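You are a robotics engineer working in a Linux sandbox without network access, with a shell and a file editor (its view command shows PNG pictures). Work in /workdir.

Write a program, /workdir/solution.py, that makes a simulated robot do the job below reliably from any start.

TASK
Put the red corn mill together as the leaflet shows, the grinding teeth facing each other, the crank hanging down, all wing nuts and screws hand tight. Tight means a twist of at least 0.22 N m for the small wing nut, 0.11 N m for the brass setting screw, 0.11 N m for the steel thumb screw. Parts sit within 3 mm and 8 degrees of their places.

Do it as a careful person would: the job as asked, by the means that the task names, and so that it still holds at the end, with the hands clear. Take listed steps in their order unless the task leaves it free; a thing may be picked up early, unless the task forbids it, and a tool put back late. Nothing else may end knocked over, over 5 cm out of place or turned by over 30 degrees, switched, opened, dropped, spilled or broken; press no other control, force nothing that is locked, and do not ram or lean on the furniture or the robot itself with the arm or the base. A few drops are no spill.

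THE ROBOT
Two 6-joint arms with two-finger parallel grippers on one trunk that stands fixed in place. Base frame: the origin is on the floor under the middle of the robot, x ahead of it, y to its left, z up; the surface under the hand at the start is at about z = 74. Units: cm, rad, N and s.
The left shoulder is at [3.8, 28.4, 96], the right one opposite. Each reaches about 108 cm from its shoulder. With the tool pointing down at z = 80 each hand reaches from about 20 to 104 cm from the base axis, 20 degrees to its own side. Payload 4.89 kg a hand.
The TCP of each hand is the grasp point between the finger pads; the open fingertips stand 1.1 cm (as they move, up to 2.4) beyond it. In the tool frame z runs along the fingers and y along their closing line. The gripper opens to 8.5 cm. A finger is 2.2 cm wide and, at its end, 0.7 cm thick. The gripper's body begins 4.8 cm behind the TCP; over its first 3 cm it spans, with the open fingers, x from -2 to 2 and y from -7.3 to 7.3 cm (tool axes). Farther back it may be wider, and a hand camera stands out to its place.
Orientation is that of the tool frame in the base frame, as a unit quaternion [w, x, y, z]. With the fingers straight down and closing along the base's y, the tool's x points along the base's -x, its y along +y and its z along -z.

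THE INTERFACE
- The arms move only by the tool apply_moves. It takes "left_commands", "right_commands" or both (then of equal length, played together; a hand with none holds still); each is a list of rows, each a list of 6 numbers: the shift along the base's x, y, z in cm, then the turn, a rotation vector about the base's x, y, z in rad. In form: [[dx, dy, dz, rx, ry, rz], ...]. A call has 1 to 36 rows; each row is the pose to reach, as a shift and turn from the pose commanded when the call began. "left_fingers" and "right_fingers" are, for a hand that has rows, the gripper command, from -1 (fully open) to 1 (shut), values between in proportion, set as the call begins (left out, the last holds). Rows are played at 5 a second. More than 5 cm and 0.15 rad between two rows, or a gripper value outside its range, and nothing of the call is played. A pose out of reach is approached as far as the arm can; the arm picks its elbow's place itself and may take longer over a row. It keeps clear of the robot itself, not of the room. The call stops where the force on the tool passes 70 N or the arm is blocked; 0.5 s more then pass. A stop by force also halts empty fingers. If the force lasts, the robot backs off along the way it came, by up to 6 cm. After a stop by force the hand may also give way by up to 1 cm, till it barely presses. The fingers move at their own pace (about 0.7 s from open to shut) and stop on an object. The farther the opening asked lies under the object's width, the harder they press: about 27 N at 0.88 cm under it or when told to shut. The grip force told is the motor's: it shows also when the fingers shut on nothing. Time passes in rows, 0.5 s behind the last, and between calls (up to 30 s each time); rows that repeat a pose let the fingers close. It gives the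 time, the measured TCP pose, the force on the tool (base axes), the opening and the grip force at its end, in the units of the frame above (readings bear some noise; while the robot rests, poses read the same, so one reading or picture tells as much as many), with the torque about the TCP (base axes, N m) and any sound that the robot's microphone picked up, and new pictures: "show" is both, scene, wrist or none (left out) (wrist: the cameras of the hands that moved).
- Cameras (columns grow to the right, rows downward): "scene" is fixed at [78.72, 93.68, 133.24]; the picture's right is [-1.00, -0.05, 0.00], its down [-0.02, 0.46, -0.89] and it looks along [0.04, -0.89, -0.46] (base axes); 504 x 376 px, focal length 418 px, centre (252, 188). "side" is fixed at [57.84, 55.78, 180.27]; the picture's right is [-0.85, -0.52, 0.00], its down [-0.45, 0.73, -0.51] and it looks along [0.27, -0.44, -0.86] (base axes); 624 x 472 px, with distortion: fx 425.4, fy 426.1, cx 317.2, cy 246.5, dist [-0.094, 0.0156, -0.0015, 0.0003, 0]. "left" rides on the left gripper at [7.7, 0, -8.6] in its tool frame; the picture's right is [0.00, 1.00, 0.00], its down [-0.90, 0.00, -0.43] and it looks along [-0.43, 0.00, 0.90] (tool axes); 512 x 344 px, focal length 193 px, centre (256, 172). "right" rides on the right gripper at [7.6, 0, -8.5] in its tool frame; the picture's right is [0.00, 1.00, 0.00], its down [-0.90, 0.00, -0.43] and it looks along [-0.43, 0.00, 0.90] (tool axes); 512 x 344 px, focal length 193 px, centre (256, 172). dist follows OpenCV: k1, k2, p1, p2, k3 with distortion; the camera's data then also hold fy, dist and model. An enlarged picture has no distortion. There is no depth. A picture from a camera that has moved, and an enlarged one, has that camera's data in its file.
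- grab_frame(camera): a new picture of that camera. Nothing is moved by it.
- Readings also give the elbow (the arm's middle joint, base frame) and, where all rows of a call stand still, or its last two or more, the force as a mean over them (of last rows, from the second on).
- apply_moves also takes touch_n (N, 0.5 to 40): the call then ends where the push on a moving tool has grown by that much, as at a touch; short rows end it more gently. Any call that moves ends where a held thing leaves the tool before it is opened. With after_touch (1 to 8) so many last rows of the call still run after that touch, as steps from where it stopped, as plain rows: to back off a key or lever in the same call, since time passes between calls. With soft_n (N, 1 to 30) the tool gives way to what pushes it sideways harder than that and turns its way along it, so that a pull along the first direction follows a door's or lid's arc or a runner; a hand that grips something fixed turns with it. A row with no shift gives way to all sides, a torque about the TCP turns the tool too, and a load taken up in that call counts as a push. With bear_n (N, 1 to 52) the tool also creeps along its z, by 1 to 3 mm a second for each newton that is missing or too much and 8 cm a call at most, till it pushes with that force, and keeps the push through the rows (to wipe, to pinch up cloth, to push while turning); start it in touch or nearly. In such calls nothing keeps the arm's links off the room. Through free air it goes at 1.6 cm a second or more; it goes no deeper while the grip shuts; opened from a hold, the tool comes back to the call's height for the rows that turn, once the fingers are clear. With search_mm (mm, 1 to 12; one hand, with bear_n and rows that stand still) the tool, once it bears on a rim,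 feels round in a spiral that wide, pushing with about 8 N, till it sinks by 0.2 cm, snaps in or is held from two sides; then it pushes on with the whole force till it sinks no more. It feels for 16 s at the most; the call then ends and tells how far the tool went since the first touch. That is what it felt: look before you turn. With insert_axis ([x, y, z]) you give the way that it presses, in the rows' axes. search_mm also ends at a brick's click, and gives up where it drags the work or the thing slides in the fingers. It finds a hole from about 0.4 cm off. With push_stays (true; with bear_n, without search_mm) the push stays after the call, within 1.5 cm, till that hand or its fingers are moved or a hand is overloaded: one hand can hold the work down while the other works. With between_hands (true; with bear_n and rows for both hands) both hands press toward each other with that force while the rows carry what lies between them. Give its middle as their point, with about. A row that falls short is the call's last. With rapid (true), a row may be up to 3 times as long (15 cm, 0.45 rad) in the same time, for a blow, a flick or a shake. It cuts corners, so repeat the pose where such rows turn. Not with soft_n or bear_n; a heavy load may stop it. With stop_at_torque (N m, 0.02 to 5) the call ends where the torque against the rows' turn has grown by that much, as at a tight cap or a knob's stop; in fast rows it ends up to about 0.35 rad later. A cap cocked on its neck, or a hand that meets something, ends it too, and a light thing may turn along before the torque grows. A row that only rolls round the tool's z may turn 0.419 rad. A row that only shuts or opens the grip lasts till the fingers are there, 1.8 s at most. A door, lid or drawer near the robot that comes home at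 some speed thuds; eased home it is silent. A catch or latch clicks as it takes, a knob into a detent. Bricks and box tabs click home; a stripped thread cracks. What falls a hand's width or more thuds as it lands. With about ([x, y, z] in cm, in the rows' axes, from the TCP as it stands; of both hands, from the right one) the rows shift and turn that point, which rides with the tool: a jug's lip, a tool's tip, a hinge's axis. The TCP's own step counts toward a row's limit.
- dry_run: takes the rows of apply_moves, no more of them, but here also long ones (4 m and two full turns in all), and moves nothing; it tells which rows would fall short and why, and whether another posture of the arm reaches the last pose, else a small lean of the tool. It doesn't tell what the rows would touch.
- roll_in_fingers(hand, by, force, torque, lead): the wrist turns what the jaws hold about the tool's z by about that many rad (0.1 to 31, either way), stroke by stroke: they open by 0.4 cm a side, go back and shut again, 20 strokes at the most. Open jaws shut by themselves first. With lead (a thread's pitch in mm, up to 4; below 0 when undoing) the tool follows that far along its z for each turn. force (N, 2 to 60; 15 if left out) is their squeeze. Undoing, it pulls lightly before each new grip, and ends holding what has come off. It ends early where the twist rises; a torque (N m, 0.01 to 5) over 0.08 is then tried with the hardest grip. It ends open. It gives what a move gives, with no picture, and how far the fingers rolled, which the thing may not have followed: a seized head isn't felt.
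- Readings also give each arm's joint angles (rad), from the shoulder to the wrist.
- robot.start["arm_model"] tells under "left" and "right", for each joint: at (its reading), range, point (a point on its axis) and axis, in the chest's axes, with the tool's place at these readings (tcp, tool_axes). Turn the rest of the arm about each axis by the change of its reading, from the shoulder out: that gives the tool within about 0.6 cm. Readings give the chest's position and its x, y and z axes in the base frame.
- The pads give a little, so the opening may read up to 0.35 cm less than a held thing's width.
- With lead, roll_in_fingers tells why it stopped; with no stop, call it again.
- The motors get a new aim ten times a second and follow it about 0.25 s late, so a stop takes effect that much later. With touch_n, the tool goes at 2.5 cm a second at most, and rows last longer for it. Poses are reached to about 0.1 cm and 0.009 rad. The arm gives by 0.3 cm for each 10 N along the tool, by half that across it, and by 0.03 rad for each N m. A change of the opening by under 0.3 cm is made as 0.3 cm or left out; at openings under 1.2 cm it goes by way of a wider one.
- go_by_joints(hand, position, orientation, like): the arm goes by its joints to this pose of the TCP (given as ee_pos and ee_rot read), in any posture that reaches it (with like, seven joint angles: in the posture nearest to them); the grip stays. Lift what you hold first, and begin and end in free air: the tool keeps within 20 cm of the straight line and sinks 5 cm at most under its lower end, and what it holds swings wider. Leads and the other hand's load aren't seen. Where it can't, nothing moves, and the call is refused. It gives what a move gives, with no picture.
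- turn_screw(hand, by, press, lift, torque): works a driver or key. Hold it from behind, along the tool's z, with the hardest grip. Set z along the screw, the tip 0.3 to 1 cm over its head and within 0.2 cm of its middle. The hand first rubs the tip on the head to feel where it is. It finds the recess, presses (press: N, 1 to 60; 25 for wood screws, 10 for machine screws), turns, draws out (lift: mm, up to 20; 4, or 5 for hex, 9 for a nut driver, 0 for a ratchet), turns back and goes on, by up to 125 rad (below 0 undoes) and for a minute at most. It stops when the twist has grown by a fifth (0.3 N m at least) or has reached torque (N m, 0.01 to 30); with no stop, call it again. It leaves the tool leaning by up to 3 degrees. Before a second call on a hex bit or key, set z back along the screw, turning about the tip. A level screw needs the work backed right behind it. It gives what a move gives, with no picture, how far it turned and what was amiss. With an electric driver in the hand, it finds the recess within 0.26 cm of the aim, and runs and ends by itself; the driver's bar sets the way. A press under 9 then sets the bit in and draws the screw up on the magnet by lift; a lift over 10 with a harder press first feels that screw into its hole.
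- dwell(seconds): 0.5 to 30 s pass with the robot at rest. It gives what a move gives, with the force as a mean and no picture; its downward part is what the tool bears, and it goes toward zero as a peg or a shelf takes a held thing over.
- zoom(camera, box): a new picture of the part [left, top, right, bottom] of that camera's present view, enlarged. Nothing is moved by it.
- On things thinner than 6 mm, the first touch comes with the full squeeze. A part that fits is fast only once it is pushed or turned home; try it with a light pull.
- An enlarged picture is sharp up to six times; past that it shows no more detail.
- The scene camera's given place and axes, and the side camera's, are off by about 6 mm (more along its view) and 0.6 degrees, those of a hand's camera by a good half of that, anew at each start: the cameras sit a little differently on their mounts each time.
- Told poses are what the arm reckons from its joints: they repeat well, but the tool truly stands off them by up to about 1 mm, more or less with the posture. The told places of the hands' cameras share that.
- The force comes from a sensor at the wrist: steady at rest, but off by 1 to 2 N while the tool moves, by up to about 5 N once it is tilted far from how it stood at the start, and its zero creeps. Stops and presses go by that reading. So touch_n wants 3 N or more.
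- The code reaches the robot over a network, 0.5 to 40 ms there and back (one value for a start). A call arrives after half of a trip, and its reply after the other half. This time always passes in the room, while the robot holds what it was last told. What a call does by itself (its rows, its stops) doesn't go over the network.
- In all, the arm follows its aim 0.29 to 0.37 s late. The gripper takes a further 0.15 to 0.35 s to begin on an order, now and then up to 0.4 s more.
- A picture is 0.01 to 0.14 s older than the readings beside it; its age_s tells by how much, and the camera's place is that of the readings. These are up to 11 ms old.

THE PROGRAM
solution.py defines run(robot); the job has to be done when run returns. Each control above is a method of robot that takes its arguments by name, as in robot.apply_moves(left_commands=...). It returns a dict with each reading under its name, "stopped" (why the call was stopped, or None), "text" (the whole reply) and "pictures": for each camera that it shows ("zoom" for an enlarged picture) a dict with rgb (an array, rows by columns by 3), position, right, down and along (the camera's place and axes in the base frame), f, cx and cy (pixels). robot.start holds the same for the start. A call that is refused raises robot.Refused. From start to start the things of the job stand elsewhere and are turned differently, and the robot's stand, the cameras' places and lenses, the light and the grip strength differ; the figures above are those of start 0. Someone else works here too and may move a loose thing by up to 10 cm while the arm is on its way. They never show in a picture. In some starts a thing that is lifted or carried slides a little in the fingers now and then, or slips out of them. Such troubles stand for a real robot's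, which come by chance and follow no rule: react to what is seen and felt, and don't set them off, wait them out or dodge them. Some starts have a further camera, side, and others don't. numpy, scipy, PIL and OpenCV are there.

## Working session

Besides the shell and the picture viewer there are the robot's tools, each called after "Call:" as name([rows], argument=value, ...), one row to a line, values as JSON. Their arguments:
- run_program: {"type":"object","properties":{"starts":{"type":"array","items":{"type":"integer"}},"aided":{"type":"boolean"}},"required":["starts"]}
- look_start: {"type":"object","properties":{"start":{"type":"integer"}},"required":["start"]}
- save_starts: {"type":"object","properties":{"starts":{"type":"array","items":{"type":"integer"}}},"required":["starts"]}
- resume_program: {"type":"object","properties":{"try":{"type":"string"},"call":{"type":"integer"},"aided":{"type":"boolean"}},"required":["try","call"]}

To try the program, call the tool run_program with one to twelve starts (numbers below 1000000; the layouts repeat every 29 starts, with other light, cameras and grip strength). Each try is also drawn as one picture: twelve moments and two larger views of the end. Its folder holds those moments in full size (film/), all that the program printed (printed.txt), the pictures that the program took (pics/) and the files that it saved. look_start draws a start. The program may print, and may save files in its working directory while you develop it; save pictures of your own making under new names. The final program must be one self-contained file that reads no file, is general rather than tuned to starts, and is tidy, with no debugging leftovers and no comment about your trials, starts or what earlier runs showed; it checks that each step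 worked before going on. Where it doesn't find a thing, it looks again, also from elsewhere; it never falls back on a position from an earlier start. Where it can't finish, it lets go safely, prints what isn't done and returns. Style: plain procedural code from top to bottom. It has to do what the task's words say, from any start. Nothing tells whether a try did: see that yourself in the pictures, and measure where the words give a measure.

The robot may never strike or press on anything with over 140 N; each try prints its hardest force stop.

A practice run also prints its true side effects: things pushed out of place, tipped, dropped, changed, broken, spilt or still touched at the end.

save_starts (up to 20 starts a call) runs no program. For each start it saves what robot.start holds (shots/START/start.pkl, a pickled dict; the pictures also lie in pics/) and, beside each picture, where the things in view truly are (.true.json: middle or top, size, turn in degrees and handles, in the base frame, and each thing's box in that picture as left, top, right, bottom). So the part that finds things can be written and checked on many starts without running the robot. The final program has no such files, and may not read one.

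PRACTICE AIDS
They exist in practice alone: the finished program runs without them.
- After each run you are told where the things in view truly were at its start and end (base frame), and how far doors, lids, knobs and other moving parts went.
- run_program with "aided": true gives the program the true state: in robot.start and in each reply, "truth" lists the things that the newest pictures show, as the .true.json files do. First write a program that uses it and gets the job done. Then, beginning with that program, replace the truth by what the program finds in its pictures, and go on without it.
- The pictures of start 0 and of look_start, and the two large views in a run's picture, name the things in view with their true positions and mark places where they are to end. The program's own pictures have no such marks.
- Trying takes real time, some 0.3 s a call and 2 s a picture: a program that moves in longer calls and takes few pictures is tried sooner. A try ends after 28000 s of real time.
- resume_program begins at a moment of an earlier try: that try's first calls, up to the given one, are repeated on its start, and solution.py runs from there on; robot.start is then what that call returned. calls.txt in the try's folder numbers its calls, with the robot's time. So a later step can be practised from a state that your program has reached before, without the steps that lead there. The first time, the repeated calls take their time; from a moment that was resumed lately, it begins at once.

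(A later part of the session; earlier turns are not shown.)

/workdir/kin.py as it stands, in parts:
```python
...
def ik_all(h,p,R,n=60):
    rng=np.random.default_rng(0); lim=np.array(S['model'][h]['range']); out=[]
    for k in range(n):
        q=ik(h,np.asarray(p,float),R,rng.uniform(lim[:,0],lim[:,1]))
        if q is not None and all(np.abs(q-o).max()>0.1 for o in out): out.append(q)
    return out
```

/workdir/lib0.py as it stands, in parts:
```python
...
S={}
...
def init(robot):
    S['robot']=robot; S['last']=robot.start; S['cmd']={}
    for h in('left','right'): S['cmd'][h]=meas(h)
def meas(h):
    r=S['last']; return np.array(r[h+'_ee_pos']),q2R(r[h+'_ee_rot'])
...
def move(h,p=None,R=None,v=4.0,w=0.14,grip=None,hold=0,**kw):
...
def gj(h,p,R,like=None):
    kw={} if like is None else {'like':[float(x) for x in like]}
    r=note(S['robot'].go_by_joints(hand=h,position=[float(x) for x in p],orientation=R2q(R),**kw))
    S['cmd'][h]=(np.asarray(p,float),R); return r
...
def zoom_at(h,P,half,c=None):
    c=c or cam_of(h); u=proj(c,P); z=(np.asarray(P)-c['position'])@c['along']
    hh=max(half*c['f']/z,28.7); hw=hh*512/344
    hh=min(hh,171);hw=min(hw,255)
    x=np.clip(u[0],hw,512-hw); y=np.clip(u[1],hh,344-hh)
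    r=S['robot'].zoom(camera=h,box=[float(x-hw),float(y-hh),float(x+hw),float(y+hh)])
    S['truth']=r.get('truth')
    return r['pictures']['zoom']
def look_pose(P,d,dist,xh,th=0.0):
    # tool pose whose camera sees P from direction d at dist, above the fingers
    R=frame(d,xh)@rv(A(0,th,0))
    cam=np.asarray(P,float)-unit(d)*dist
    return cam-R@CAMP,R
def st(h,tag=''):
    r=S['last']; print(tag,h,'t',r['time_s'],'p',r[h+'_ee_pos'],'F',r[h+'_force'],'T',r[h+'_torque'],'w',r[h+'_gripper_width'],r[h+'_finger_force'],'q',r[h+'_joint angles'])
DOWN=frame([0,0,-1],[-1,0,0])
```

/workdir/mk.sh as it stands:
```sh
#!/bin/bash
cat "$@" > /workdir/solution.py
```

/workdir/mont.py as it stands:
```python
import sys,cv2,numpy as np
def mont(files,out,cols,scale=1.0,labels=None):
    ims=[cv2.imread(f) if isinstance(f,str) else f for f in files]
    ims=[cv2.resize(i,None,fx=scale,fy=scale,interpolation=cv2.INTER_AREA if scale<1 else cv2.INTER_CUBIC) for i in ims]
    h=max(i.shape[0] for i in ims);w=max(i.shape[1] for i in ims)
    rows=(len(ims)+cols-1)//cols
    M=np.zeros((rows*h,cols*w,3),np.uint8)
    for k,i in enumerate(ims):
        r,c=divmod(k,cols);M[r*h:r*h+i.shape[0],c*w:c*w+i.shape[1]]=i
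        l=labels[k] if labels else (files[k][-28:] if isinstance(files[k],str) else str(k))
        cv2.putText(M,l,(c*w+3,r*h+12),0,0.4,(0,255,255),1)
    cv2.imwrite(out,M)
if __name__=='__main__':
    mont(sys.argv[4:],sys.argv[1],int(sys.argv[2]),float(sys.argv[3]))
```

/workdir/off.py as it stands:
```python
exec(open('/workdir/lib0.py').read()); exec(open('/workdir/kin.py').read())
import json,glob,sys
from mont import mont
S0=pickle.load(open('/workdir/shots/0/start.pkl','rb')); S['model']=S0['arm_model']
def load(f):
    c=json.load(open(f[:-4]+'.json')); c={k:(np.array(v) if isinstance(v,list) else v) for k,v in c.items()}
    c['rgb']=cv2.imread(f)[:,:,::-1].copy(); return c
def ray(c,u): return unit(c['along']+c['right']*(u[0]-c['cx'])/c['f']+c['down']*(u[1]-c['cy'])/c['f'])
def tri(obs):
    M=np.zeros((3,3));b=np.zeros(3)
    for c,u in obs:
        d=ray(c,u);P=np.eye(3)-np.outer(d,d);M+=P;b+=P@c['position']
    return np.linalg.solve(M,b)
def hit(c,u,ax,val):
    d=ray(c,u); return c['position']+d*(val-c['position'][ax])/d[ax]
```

View /workdir/v/a.png

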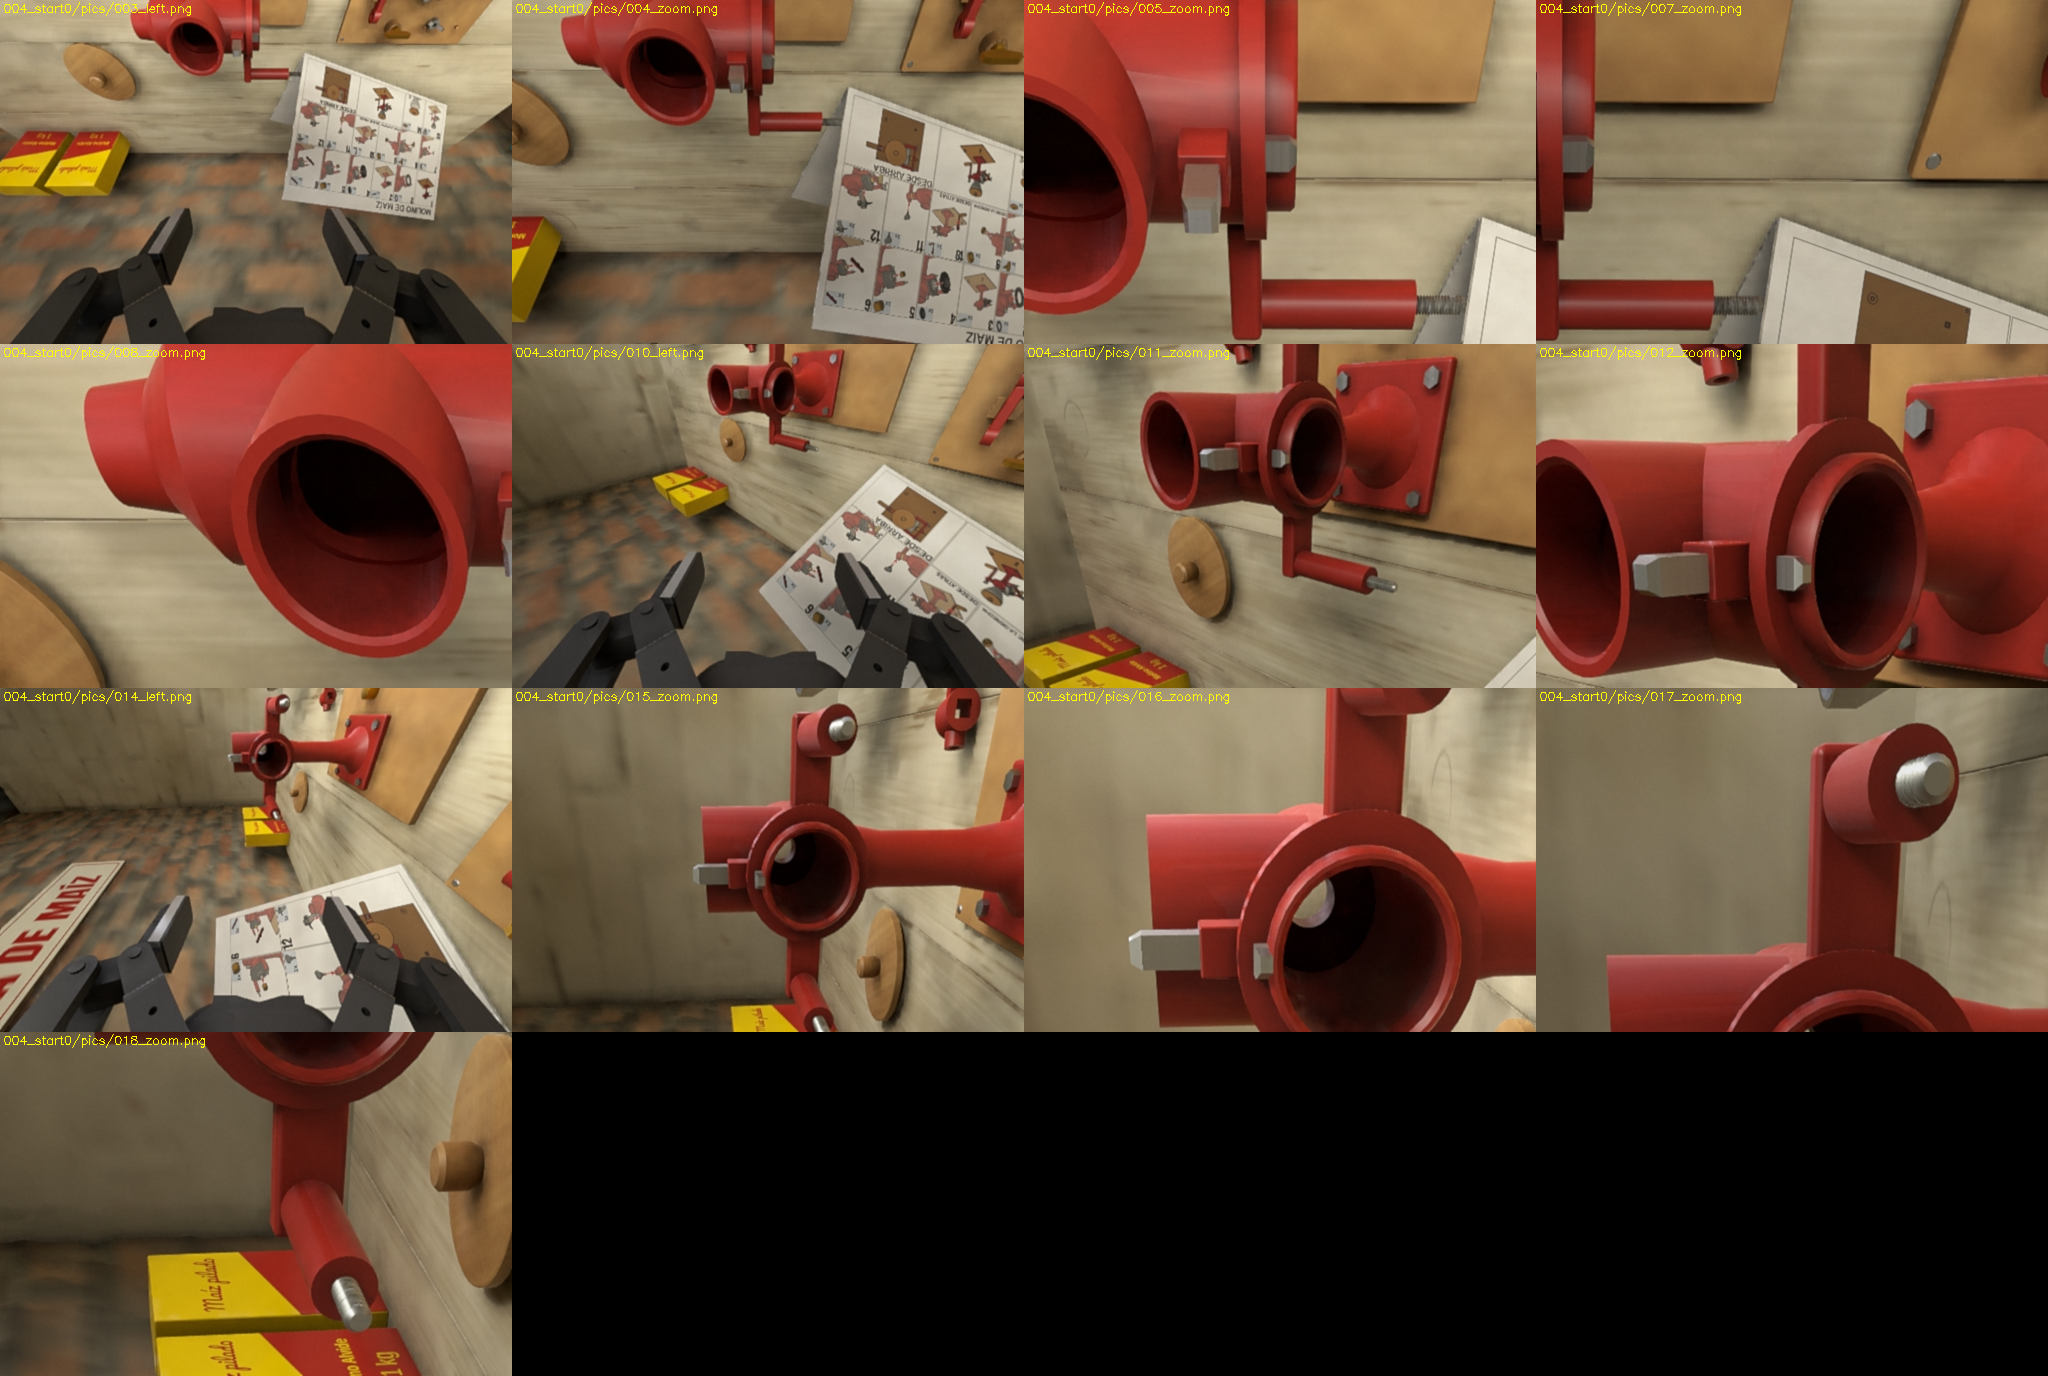

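```bash
cd /workdir; python3 mont.py v/a.png 4 1 $(ls runs/004_start0/pics/*.png | grep -v 000_ | tail -n +14); cat runs/004_start0/printed.txt | head -30
```

```text
 left t 4.9 p [87.14, 0.02, 112.77] F [0.2, 0.1, 0.4] T [-0.04, 0.04, 0.01] w 8.5 0.1 q [0.387, 0.817, 0.0, 0.686, 2.054, 1.785, 0.33]
 left t 7.3 p [93.2, 13.54, 106.51] F [0.9, 0.4, 0.7] T [0.06, 0.13, -0.14] w 8.5 0.0 q [-0.021, 0.901, 0.0, 0.716, 1.878, 0.799, 0.166]
 left t 9.4 p [90.46, 20.94, 94.62] F [2.9, -1.3, 1.9] T [0.34, 0.15, -0.43] w 8.5 0.1 q [-0.201, 1.014, 0.0, 1.155, 2.224, 0.096, 0.031]
 left t 12.9 p [65.96, 17.7, 99.81] F [2.9, -1.5, 1.7] T [0.3, 0.15, -0.44] w 8.5 0.0 q [-0.234, 0.454, 0.0, 2.005, 2.241, 0.079, -0.211]
 right t 22.0 p [89.19, -22.57, 107.06] F [0.0, 1.3, 0.5] T [-0.23, 0.04, -0.11] w 8.5 0.1 q [-0.133, 0.656, 0.0, 1.199, 2.285, 0.803, 0.215]
 right t 24.2 p [90.48, -28.93, 94.57] F [0.7, 1.2, -0.4] T [-0.05, 0.03, 0.06] w 8.5 0.2 q [-0.3, 1.009, 0.0, 0.944, 1.14, 0.134, -0.84]
```

View /workdir/v/a.png

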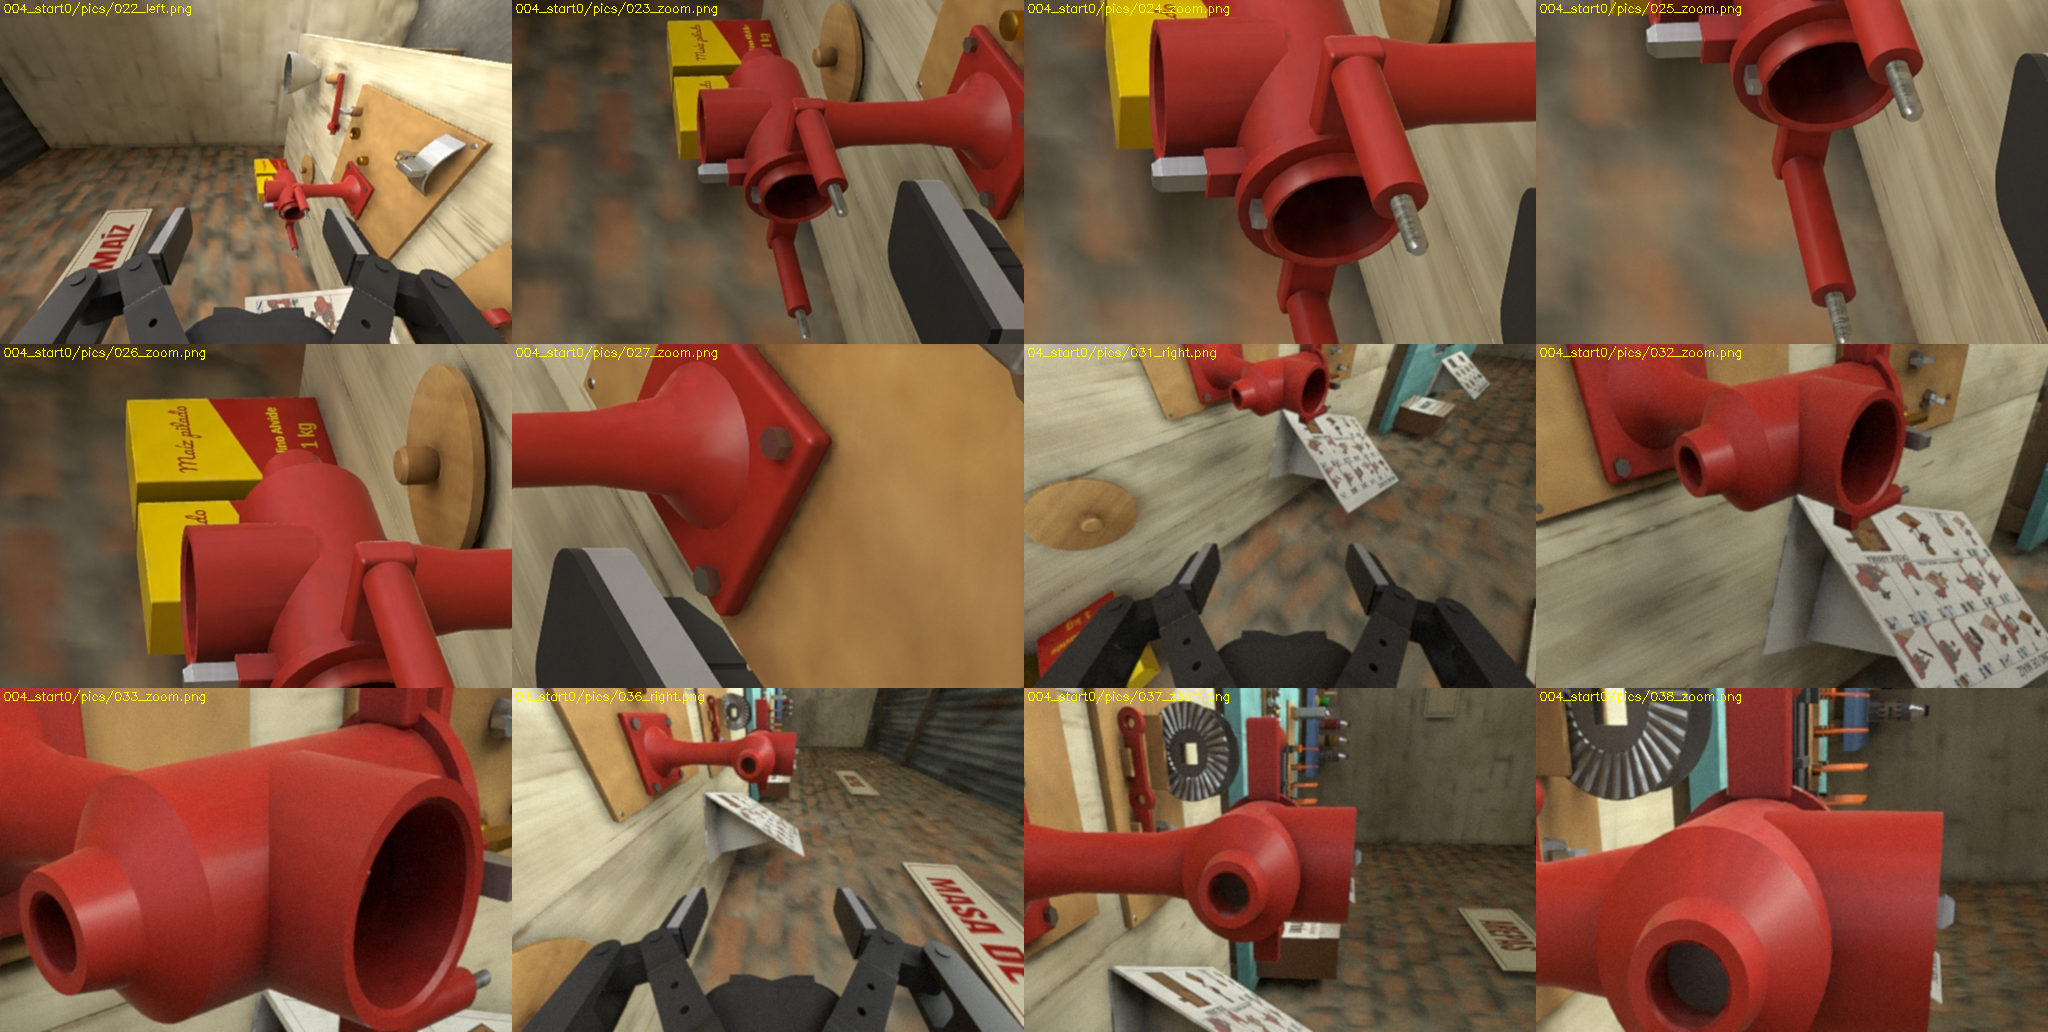

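```bash
cd /workdir; cat > e1.py <<'E'
def view(h,d,dist,xh,th,P,items):
    p,R=look_pose(P,d,dist,xh,th)
    r=move(h,p,R,hold=1); st(h)
    if np.linalg.norm(meas(h)[0]-p)>0.5: print(r['text'][:300]); S['cmd'][h]=meas(h); gj(h,p,R)
    c=S['robot'].grab_frame(camera=h)['pictures'][h]
    for Q,hh in items: zoom_at(h,Q,hh,c)
RING=[80.5,34.9,79];DISC=[80.5,28.6,79.1];YOKE=[84,20.2,76.1];N1=[87,27.2,76];N2=[90.9,31.3,76];SS=[91.5,24.2,77.2]
G=[70.5,5,77.6];TH=[78,-6.7,75.8];CO=[74.9,-12.8,75.4];TS=[70.5,-14.5,77.2]
V=[('left',[0,0,-1],22,[-1,0,0],0.3,[70.2,27.4,78],[([70.2,27.4,78],8),([70.2,20,78],3),([70.2,27.4,78],3),([70.2,35,78],3)]),
('left',[1,0,-0.3],22,[0,0,1],0.1,[70.2,27.4,78],[([70.2,27.4,78],8),([70.2,20,78],3),([70.2,27.4,78],3),([70.2,35,78],3)]),
('left',[0,0,-1],22,[-1,0,0],0.3,[82,30,79],[(RING,4.5),(DISC,4.5),(YOKE,7),(N1,2),(N2,2),(SS,3)]),
('left',[0.1,-1,-0.45],22,[0,0,1],0.0,[78,34,79],[(RING,4.5),([70.2,37,78],2.5),(N2,2),(DISC,4.5)]),
('left',[0.2,1,-1],22,[-1,0,0],0.0,[80,24,78],[(DISC,4.5),(YOKE,7),([70.2,18,78],2.5),(SS,3),(RING,4.5)]),
('left',[0,0,-1],20,[-1,0,0],0.3,G,[(G,5),(G,2.5)]),
('left',[1,0,-0.3],20,[0,0,1],0.1,G,[(G,4),(TH,2)]),
('left',[0,-1,-0.5],22,[0,0,1],0.0,G,[(G,4),(TH,2),(TS,3)]),
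('right',[0.1,0,-1],20,[-1,0,0],0.2,[74,-12,76],[(TH,2),(CO,2),(TS,2)]),
('right',[1,0,-0.3],18,[0,0,1],0.1,[72,-12,76],[(TH,2),(CO,2),(TS,2)]),
('right',[0,0,-1],20,[-1,0,0],0.3,[73,-27.7,76],[([73,-27.7,76],9),([79,-25,76],2.5),([66,-28,76],4)]),
('right',[0.1,1,-0.7],24,[0,0,1],0.0,[75,-25,76],[([73,-27.7,76],7),([79,-25,76],2.5),(TS,3),(G,5)]),
('right',[1,0,-0.25],26,[0,0,1],0.1,[69.1,-45,79.4],[([69.1,-45,79.4],7),([101,-34,76],6),([73,-27.7,76],6)]),
('right',[0,0,-1],22,[-1,0,0],0.3,[69.1,-45,82],[([69.1,-45,82],7)]),
]
def run(robot):
    init(robot); S['model']=robot.start['arm_model']
    move('right',[45,-40,112])
    for v in V:
        h=v[0]
        if h=='right' and S['cmd']['left'][0][0]>46: move('left',[45,35,110],DOWN)
        view(*v)
        p=S['cmd'][h][0]; move(h,[min(p[0],70),p[1],max(p[2],98)])
        move(h,None,DOWN)
E
./mk.sh lib0.py kin.py e1.py
python3 - <<'E'
exec(open('off.py').read()); exec(open('e1.py').read())
for a in V:
    p,R=look_pose(a[5],*a[1:5]); print(p,R[:,2],ik_all(a[0],p,R,20)[:2])
E
```

```text
[74.98 27.4  89.57] [-0.3   0.   -0.96] [array([0.02, 0.76, 0.  , 1.1 , 1.56, 1.57, 0.02])]
[56.07 27.4  75.18] [ 0.98  0.   -0.19] [array([ 0.04,  0.69,  0.  ,  2.41,  1.33, -1.61,  0.01])]
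[86.78 30.   90.57] [-0.3   0.   -0.96] [array([-0.02,  1.17,  0.  ,  0.29,  1.16,  1.58, -0.02])]
[76.47 49.33 77.51] [ 0.09 -0.91 -0.41] [array([-0.59,  0.99,  0.  ,  1.25,  1.44,  0.63,  0.66]), array([-0.59,  1.7 ,  0.  ,  0.14,  4.17, -0.63, -2.48])]
[85.69 13.83 88.17] [ 0.14  0.7  -0.7 ] [array([0.38, 1.16, 0.  , 0.56, 1.54, 2.35, 0.4 ])]
[75.28  5.   87.17] [-0.3   0.   -0.96] [array([0.29, 0.99, 0.  , 0.74, 1.44, 1.49, 0.28])]
[58.28  5.   74.21] [ 0.98  0.   -0.19] [array([ 0.62,  0.84,  0.  ,  1.9 ,  0.93, -2.18,  0.14]), array([ 0.62,  1.28,  0.  ,  1.82,  4.43,  2.18, -3.01])]
[70.5  20.45 76.77] [ 0.   -0.89 -0.45] [array([-0.21,  0.85,  0.  ,  1.7 ,  2.15,  0.51,  1.12])]
[ 78.77 -12.    86.63] [-0.1   0.   -0.99] [array([0.21, 0.87, 0.  , 1.  , 1.78, 1.55, 0.21])]
[ 61.7  -12.    72.04] [ 0.98  0.   -0.19] [array([ 0.44,  0.86,  0.  ,  1.98,  1.06, -2.01,  0.09]), array([ 0.44,  1.33,  0.  ,  1.85,  4.54,  2.01, -3.05])]
[ 77.78 -27.7   85.57] [-0.3   0.   -0.96] [array([0.01, 0.86, 0.  , 1.02, 1.58, 1.57, 0.01])]
[ 73.3  -41.97  78.55] [ 0.08  0.82 -0.57] [array([-0.49,  0.81,  0.  ,  1.56,  1.87,  0.71,  0.95]), array([-0.49,  1.33,  0.  ,  0.74,  4.71, -0.71, -2.2 ])]
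[ 51.23 -45.    76.9 ] [ 0.99  0.   -0.14] [array([-0.81,  0.7 ,  0.  ,  2.66,  1.58, -0.77, -0.15]), array([-0.81,  1.52,  0.  ,  2.41, -0.99,  0.77,  2.99])]
[ 73.88 -45.    93.57] [-0.3   0.   -0.96] [array([-0.22,  0.67,  0.  ,  1.15,  1.53,  1.64, -0.21])]
```

```bash
cd /workdir; python3 - <<'E'
s=open('e1.py').read()
import re
L=s.split('\n')
for i,l in enumerate(L):
    if "[0,0,1],0." in l:
        if "[1,0,-0" in l: L[i]=l.replace("[0,0,1],0.1","[0,0,-1],0.1")
        else: L[i]=l.replace("[0,0,1],0.0","[-1,0,0],0.1").replace("-0.45]","-0.65]").replace("-1,-0.5]","-1,-0.7]")
open('e1.py','w').write('\n'.join(L))
E
./mk.sh lib0.py kin.py e1.py
python3 - <<'E'
exec(open('off.py').read()); exec(open('e1.py').read())
for a in V:
    p,R=look_pose(a[5],*a[1:5]); print(p,R[:,2],ik_all(a[0],p,R,20)[:2])
E
```

```text
[74.98 27.4  89.57] [-0.3   0.   -0.96] [array([0.02, 0.76, 0.  , 1.1 , 1.56, 1.57, 0.02])]
[59.95 27.4  88.13] [ 0.92  0.   -0.38] [array([0.04, 0.74, 0.  , 2.41, 4.33, 1.61, 0.01])]
[86.78 30.   90.57] [-0.3   0.   -0.96] [array([-0.02,  1.17,  0.  ,  0.29,  1.16,  1.58, -0.02])]
[83.67 45.11 86.22] [-0.02 -0.84 -0.54] [array([-0.46,  0.99,  0.  ,  0.94,  1.32,  0.73, -0.75])]
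[85.69 13.83 88.17] [ 0.14  0.7  -0.7 ] [array([0.38, 1.16, 0.  , 0.56, 1.54, 2.35, 0.4 ])]
[75.28  5.   87.17] [-0.3   0.   -0.96] [array([0.29, 0.99, 0.  , 0.74, 1.44, 1.49, 0.28])]
[62.17  5.   87.16] [ 0.92  0.   -0.38] [array([0.56, 0.83, 0.  , 1.99, 3.94, 2.08, 0.23]), array([ 0.56,  0.58,  0.  ,  1.72,  0.28, -2.08, -2.91])]
[77.26 15.43 84.9 ] [-0.1  -0.82 -0.57] [array([-0.09,  0.83,  0.  ,  1.36,  1.9 ,  0.64, -0.29])]
[ 78.77 -12.    86.63] [-0.1   0.   -0.99] [array([0.21, 0.87, 0.  , 1.  , 1.78, 1.55, 0.21])]
[ 65.58 -12.    84.98] [ 0.92  0.   -0.38] [array([0.39, 0.88, 0.  , 2.03, 4.06, 1.93, 0.16]), array([ 0.39,  0.57,  0.  ,  1.81,  0.39, -1.93, -2.98])]
[ 77.78 -27.7   85.57] [-0.3   0.   -0.96] [array([0.01, 0.86, 0.  , 1.02, 1.58, 1.57, 0.01])]
[ 80.53 -37.48  84.73] [-0.02  0.82 -0.57] [array([-0.38,  0.88,  0.  ,  1.22,  1.59,  0.72, -0.62])]
[ 54.51 -45.    90.01] [ 0.94  0.   -0.34] [array([-0.66,  0.77,  0.  ,  2.67,  4.58,  0.96, -0.26]), array([-0.66,  0.06,  0.  ,  2.43,  0.49, -0.96,  2.88])]
[ 73.88 -45.    93.57] [-0.3   0.   -0.96] [array([-0.22,  0.67,  0.  ,  1.15,  1.53,  1.64, -0.21])]
```

Call:
run_program(starts=[0], aided=true)

```text
start 0: the program ran to its end; ended at 87 s after 108 calls; force stops 6, the hardest at 119 N; side effects: none; picture: runs/005_start0/film.png
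truly, at the start (base frame, cm): notched grinding ring middle [80.5, 34.9, 79.0], turned 90.0 degrees; feed auger middle [70.2, 27.4, 77.8], turned 0.0 degrees; hubbed grinding disc middle [80.5, 28.6, 79.1], turned 90.0 degrees; brass thrust thimble middle [78.0, -6.7, 75.8], turned -76.0 degrees; bridge yoke middle [84.0, 20.2, 76.1], turned 91.0 degrees; brass shaft collar middle [74.9, -12.8, 75.4], turned -56.0 degrees; mill crank middle [73.2, -27.7, 75.4], turned -76.0 degrees; arched plate guard middle [70.5, 5.0, 77.6], turned -90.0 degrees; funnel hopper middle [69.1, -45.0, 79.4], turned -95.0 degrees; wooden hopper cover middle [101.1, -34.1, 76.0], turned -60.0 degrees; small wing nut middle [87.0, 27.2, 75.9], turned -93.0 degrees; small wing nut middle [90.9, 31.3, 75.9], turned -108.0 degrees; brass setting screw middle [91.5, 24.2, 77.2], turned -90.0 degrees; steel thumb screw middle [70.5, -14.5, 77.2], turned -90.0 degrees
truly, at the end (base frame, cm): notched grinding ring middle [80.5, 34.9, 79.0], turned 90.0 degrees; feed auger middle [70.2, 27.4, 77.8], turned 0.0 degrees; hubbed grinding disc middle [80.5, 28.6, 79.1], turned 90.0 degrees; brass thrust thimble middle [78.0, -6.7, 75.8], turned -76.0 degrees; bridge yoke middle [84.0, 20.2, 76.1], turned 91.0 degrees; brass shaft collar middle [74.9, -12.8, 75.4], turned -56.0 degrees; mill crank middle [73.2, -27.7, 75.4], turned -76.0 degrees; arched plate guard middle [70.5, 5.0, 77.6], turned -90.0 degrees; funnel hopper middle [69.1, -45.0, 79.4], turned -95.0 degrees; wooden hopper cover middle [101.1, -34.1, 76.0], turned -60.0 degrees; small wing nut middle [87.0, 27.2, 75.9], turned -93.0 degrees; small wing nut middle [90.9, 31.3, 75.9], turned -108.0 degrees; brass setting screw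 middle [91.5, 24.2, 77.2], turned -90.0 degrees; steel thumb screw middle [70.5, -14.5, 77.2], turned -90.0 degrees
t t 33.5 p [80.47, 10.57, 89.06] F [2.3, 5.4, -0.6] T [-0.03, 0.05, 0.08] w 8.5 0.1 q [0.218, 0.956, 0.0, 0.768, 1.564, 1.52, 0.274]
time_s: 33.5
left_ee_pos: [80.47, 10.57, 89.06]
left_ee_rot: [-0.084, -0.03, 0.996, -0.005]
left_force: [2.3, 5.4, -0.6]
left_torque: [-0.03, 0.05, 0.08]
left_gripper_width: 8.5
left_finger_force: 0.1
left_joint angles: [0.218, 0.956, 0.0, 0.768, 1.564, 1.52, 0.274]
left_elbow: [39.81, 33.82, 120.51
STOP left stopped in row 3 (left hand): the force on the tool passed its limit at 83 N (the readings are from after the stop); the commanded pose is now the measured one
STOP left stopped in row 3 (left hand): the force on the tool passed its limit at 110 N (the readings are from after the stop); the commanded pose is now the measured one
 left t 37.7 p [80.58, 10.83, 90.16] F [6.9, 1.6, -2.0] T [0.02, -0.02, 0.33] w 8.08 0.0 q [0.243, 0.791, 0.0, 1.114, 2.019, 1.613, 0.333]
time_s: 37.7
left_ee_pos: [80.58, 10.83, 90.16]
left_ee_rot: [0.061, -0.046, 0.997, 0.005]
left_force: [6.9, 1.6, -2.0]
left_torque: [0.02, -0.02, 0.33]
left_gripper_width: 8.08
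left_finger_force: 0.0
left_joint angles: [0.243, 0.791, 0.0, 1.114, 2.019, 1.613, 0.333]
left_elbow: [35.11, 34.1, 125.89
 left t 43.7 p [86.26, 12.98, 95.55] F [0.3, -0.3, 0.8] T [0.07, 0.05, -0.03] w 8.12 0.1 q [0.091, 1.229, 0.0, 0.093, 1.091, 1.222, 0.038]
time_s: 43.7
left_ee_pos: [86.26, 12.98, 95.55]
left_ee_rot: [-0.124, 0.005, 0.978, -0.165]
left_force: [0.3, -0.3, 0.8]
left_torque: [0.07, 0.05, -0.03]
left_gripper_width: 8.12
left_finger_force: 0.1
left_joint angles: [0.091, 1.229, 0.0, 0.093, 1.091, 1.222, 0.038]
left_elbow: [45.79, 37.69, 110.
 right t 55.7 p [78.81, -12.06, 86.59] F [-0.3, -0.3, -0.7] T [0.03, -0.03, 0.02] w 8.5 0.1 q [0.213, 0.871, 0.0, 1.005, 1.777, 1.553, 0.213]
 right t 60.8 p [65.66, -12.06, 85.0] F [0.1, 3.4, 1.3] T [-0.18, 0.2, -0.47] w 8.5 0.0 q [0.393, 0.876, 0.0, 2.028, 4.054, 1.936, 0.161]
 right t 66.9 p [77.81, -27.78, 85.55] F [0.6, -0.7, -0.7] T [0.07, 0.13, -0.01] w 8.5 0.1 q [0.01, 0.862, 0.0, 1.021, 1.583, 1.566, 0.01]
 right t 72.0 p [80.59, -37.55, 84.72] F [0.8, -0.1, 0.0] T [-0.07, 0.1, 0.07] w 8.5 0.1 q [-0.379, 0.878, 0.0, 1.218, 1.592, 0.716, -0.627]
 right t 78.5 p [54.51, -45.01, 90.04] F [-0.4, 3.2, 1.2] T [-0.16, 0.18, -0.45] w 8.5 0.0 q [-0.658, 0.766, 0.0, 2.672, 4.581, 0.96, -0.257]
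 right t 84.0 p [73.88, -44.98, 93.51] F [-0.3, -0.8, -0.5] T [0.09, -0.01, -0.01] w 8.5 0.1 q [-0.22, 0.67, 0.0, 1.154, 1.527, 1.635, -0.208]
```

```bash
cd /workdir; grep -E "STOP|left t" runs/005_start0/printed.txt | cut -c1-230; ls runs/005_start0/pics/*.png | grep -v 000_ | wc -l;  python3 mont.py v/a.png 4 1 $(ls runs/005_start0/pics/*.png | grep -v 000_ | head -22 | grep zoom)
```

```text
 left t 4.5 p [74.95, 27.38, 89.57] F [0.6, -0.5, 0.0] T [0.07, 0.09, -0.03] w 8.5 0.1 q [0.016, 0.759, 0.0, 1.1, 1.557, 1.564, 0.012]
 left t 9.8 p [59.91, 27.42, 88.2] F [1.4, -0.7, 1.0] T [0.03, 0.21, 0.1] w 8.5 0.1 q [0.037, 0.742, 0.0, 2.412, 4.335, 1.604, 0.014]
 left t 16.0 p [86.68, 30.03, 90.49] F [0.2, -0.3, -0.1] T [0.04, 0.03, -0.01] w 8.5 0.0 q [-0.017, 1.164, 0.0, 0.312, 1.176, 1.573, -0.014]
 left t 21.6 p [83.63, 45.12, 86.21] F [1.7, -1.0, 1.2] T [0.25, 0.17, -0.28] w 8.5 0.0 q [-0.456, 0.993, 0.0, 0.942, 1.321, 0.731, -0.749]
 left t 28.6 p [85.64, 13.77, 88.19] F [0.6, -0.8, -0.1] T [0.06, 0.02, 0.13] w 8.5 0.1 q [0.382, 1.162, 0.0, 0.56, 1.538, 2.346, 0.396]
STOP left stopped in row 3 (left hand): the force on the tool passed its limit at 70 N (the readings are from after the stop); the commanded pose is now the measured one
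STOP left stopped in row 5 (left hand): the force on the tool passed its limit at 90 N (the readings are from after the stop); the commanded pose is now the measured one
 left t 33.5 p [80.47, 10.57, 89.06] F [2.3, 5.4, -0.6] T [-0.03, 0.05, 0.08] w 8.5 0.1 q [0.218, 0.956, 0.0, 0.768, 1.564, 1.52, 0.274]
STOP left stopped in row 3 (left hand): the force on the tool passed its limit at 83 N (the readings are from after the stop); the commanded pose is now the measured one
STOP left stopped in row 3 (left hand): the force on the tool passed its limit at 110 N (the readings are from after the stop); the commanded pose is now the measured one
 left t 37.7 p [80.58, 10.83, 90.16] F [6.9, 1.6, -2.0] T [0.02, -0.02, 0.33] w 8.08 0.0 q [0.243, 0.791, 0.0, 1.114, 2.019, 1.613, 0.333]
 left t 43.7 p [86.26, 12.98, 95.55] F [0.3, -0.3, 0.8] T [0.07, 0.05, -0.03] w 8.12 0.1 q [0.091, 1.229, 0.0, 0.093, 1.091, 1.222, 0.038]
61
```

View /workdir/v/a.png

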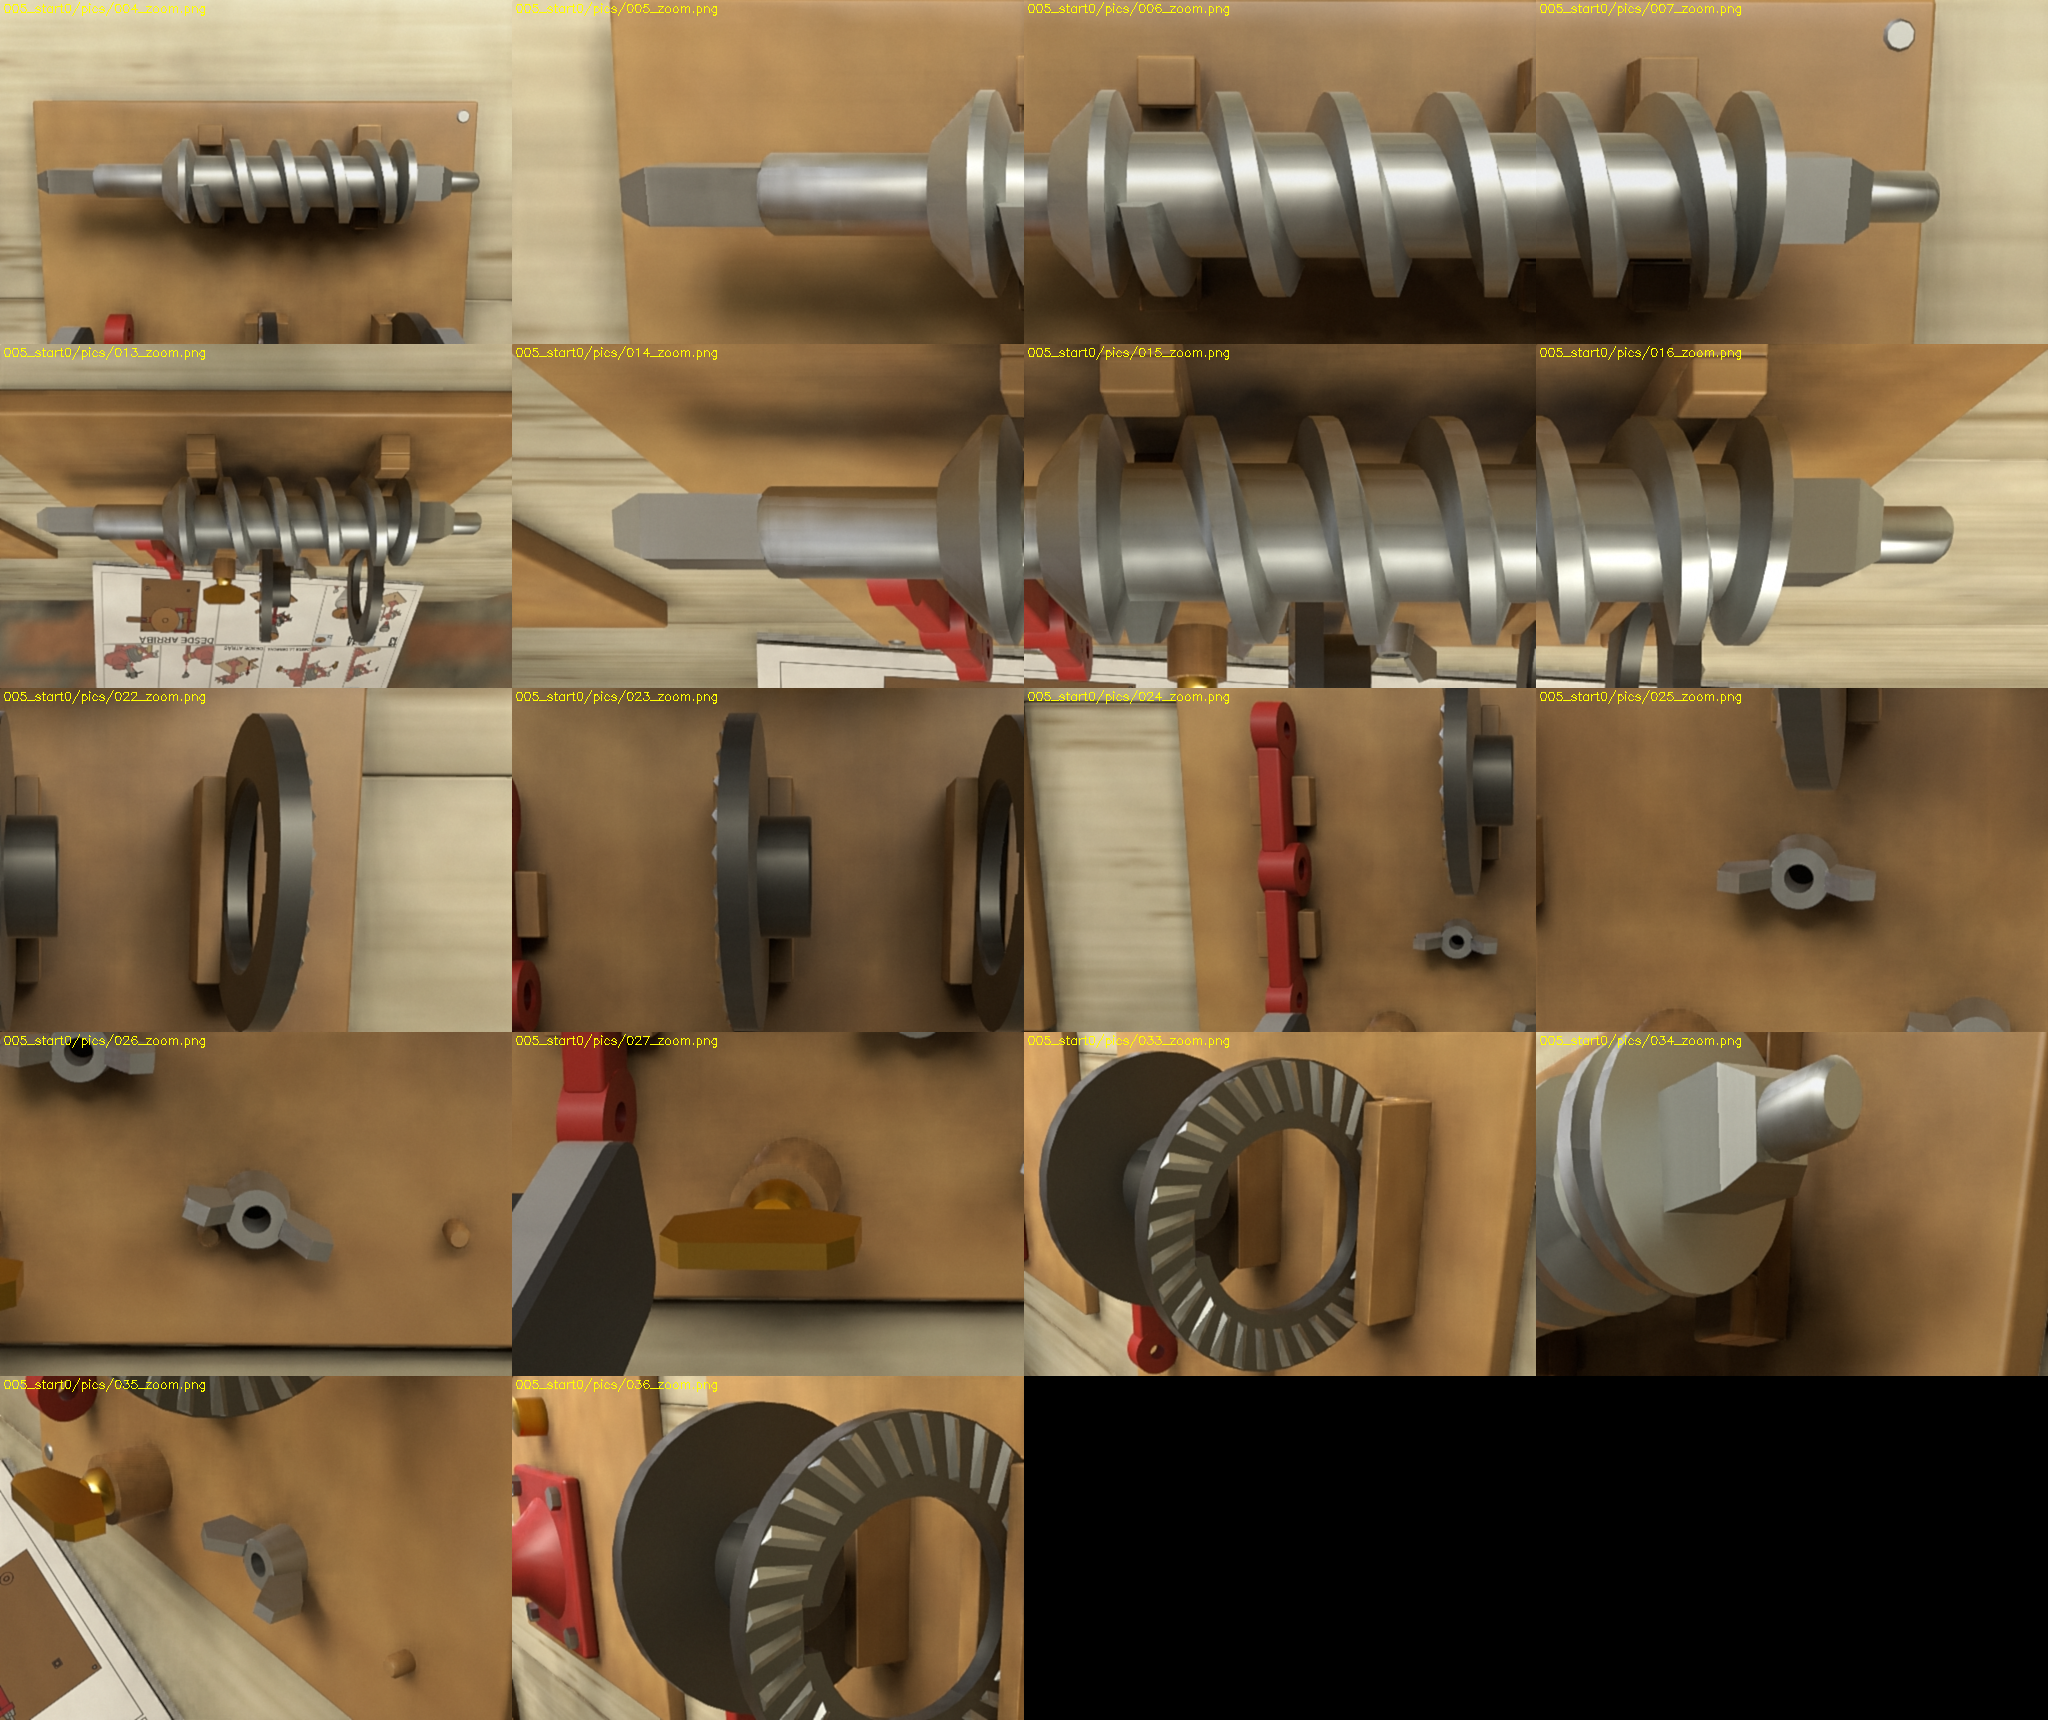

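```bash
cd /workdir; ls runs/005_start0/pics/*.png | grep -v 000_ | tail -n +23 | xargs -n1 basename | tr '\n' ' '; F=$(ls runs/005_start0/pics/*.png | grep -v 000_ | tail -n +23 | grep zoom); python3 mont.py v/a.png 4 0.8 $(echo $F | tr ' ' '\n' | grep -vE "0(5[0-9]|6[0-9])_" )
```

```text
042_left.png 043_zoom.png 044_zoom.png 045_zoom.png 046_zoom.png 047_zoom.png 053_left.png 054_zoom.png 055_zoom.png 060_left.png 061_zoom.png 062_zoom.png 069_left.png 070_zoom.png 071_zoom.png 072_zoom.png 078_right.png 079_zoom.png 080_zoom.png 081_zoom.png 086_right.png 087_zoom.png 088_zoom.png 089_zoom.png 094_right.png 095_zoom.png 096_zoom.png 097_zoom.png 102_right.png 103_zoom.png 104_zoom.png 105_zoom.png 106_zoom.png 111_right.png 112_zoom.png 113_zoom.png 114_zoom.png 119_right.png 120_zoom.png 
```

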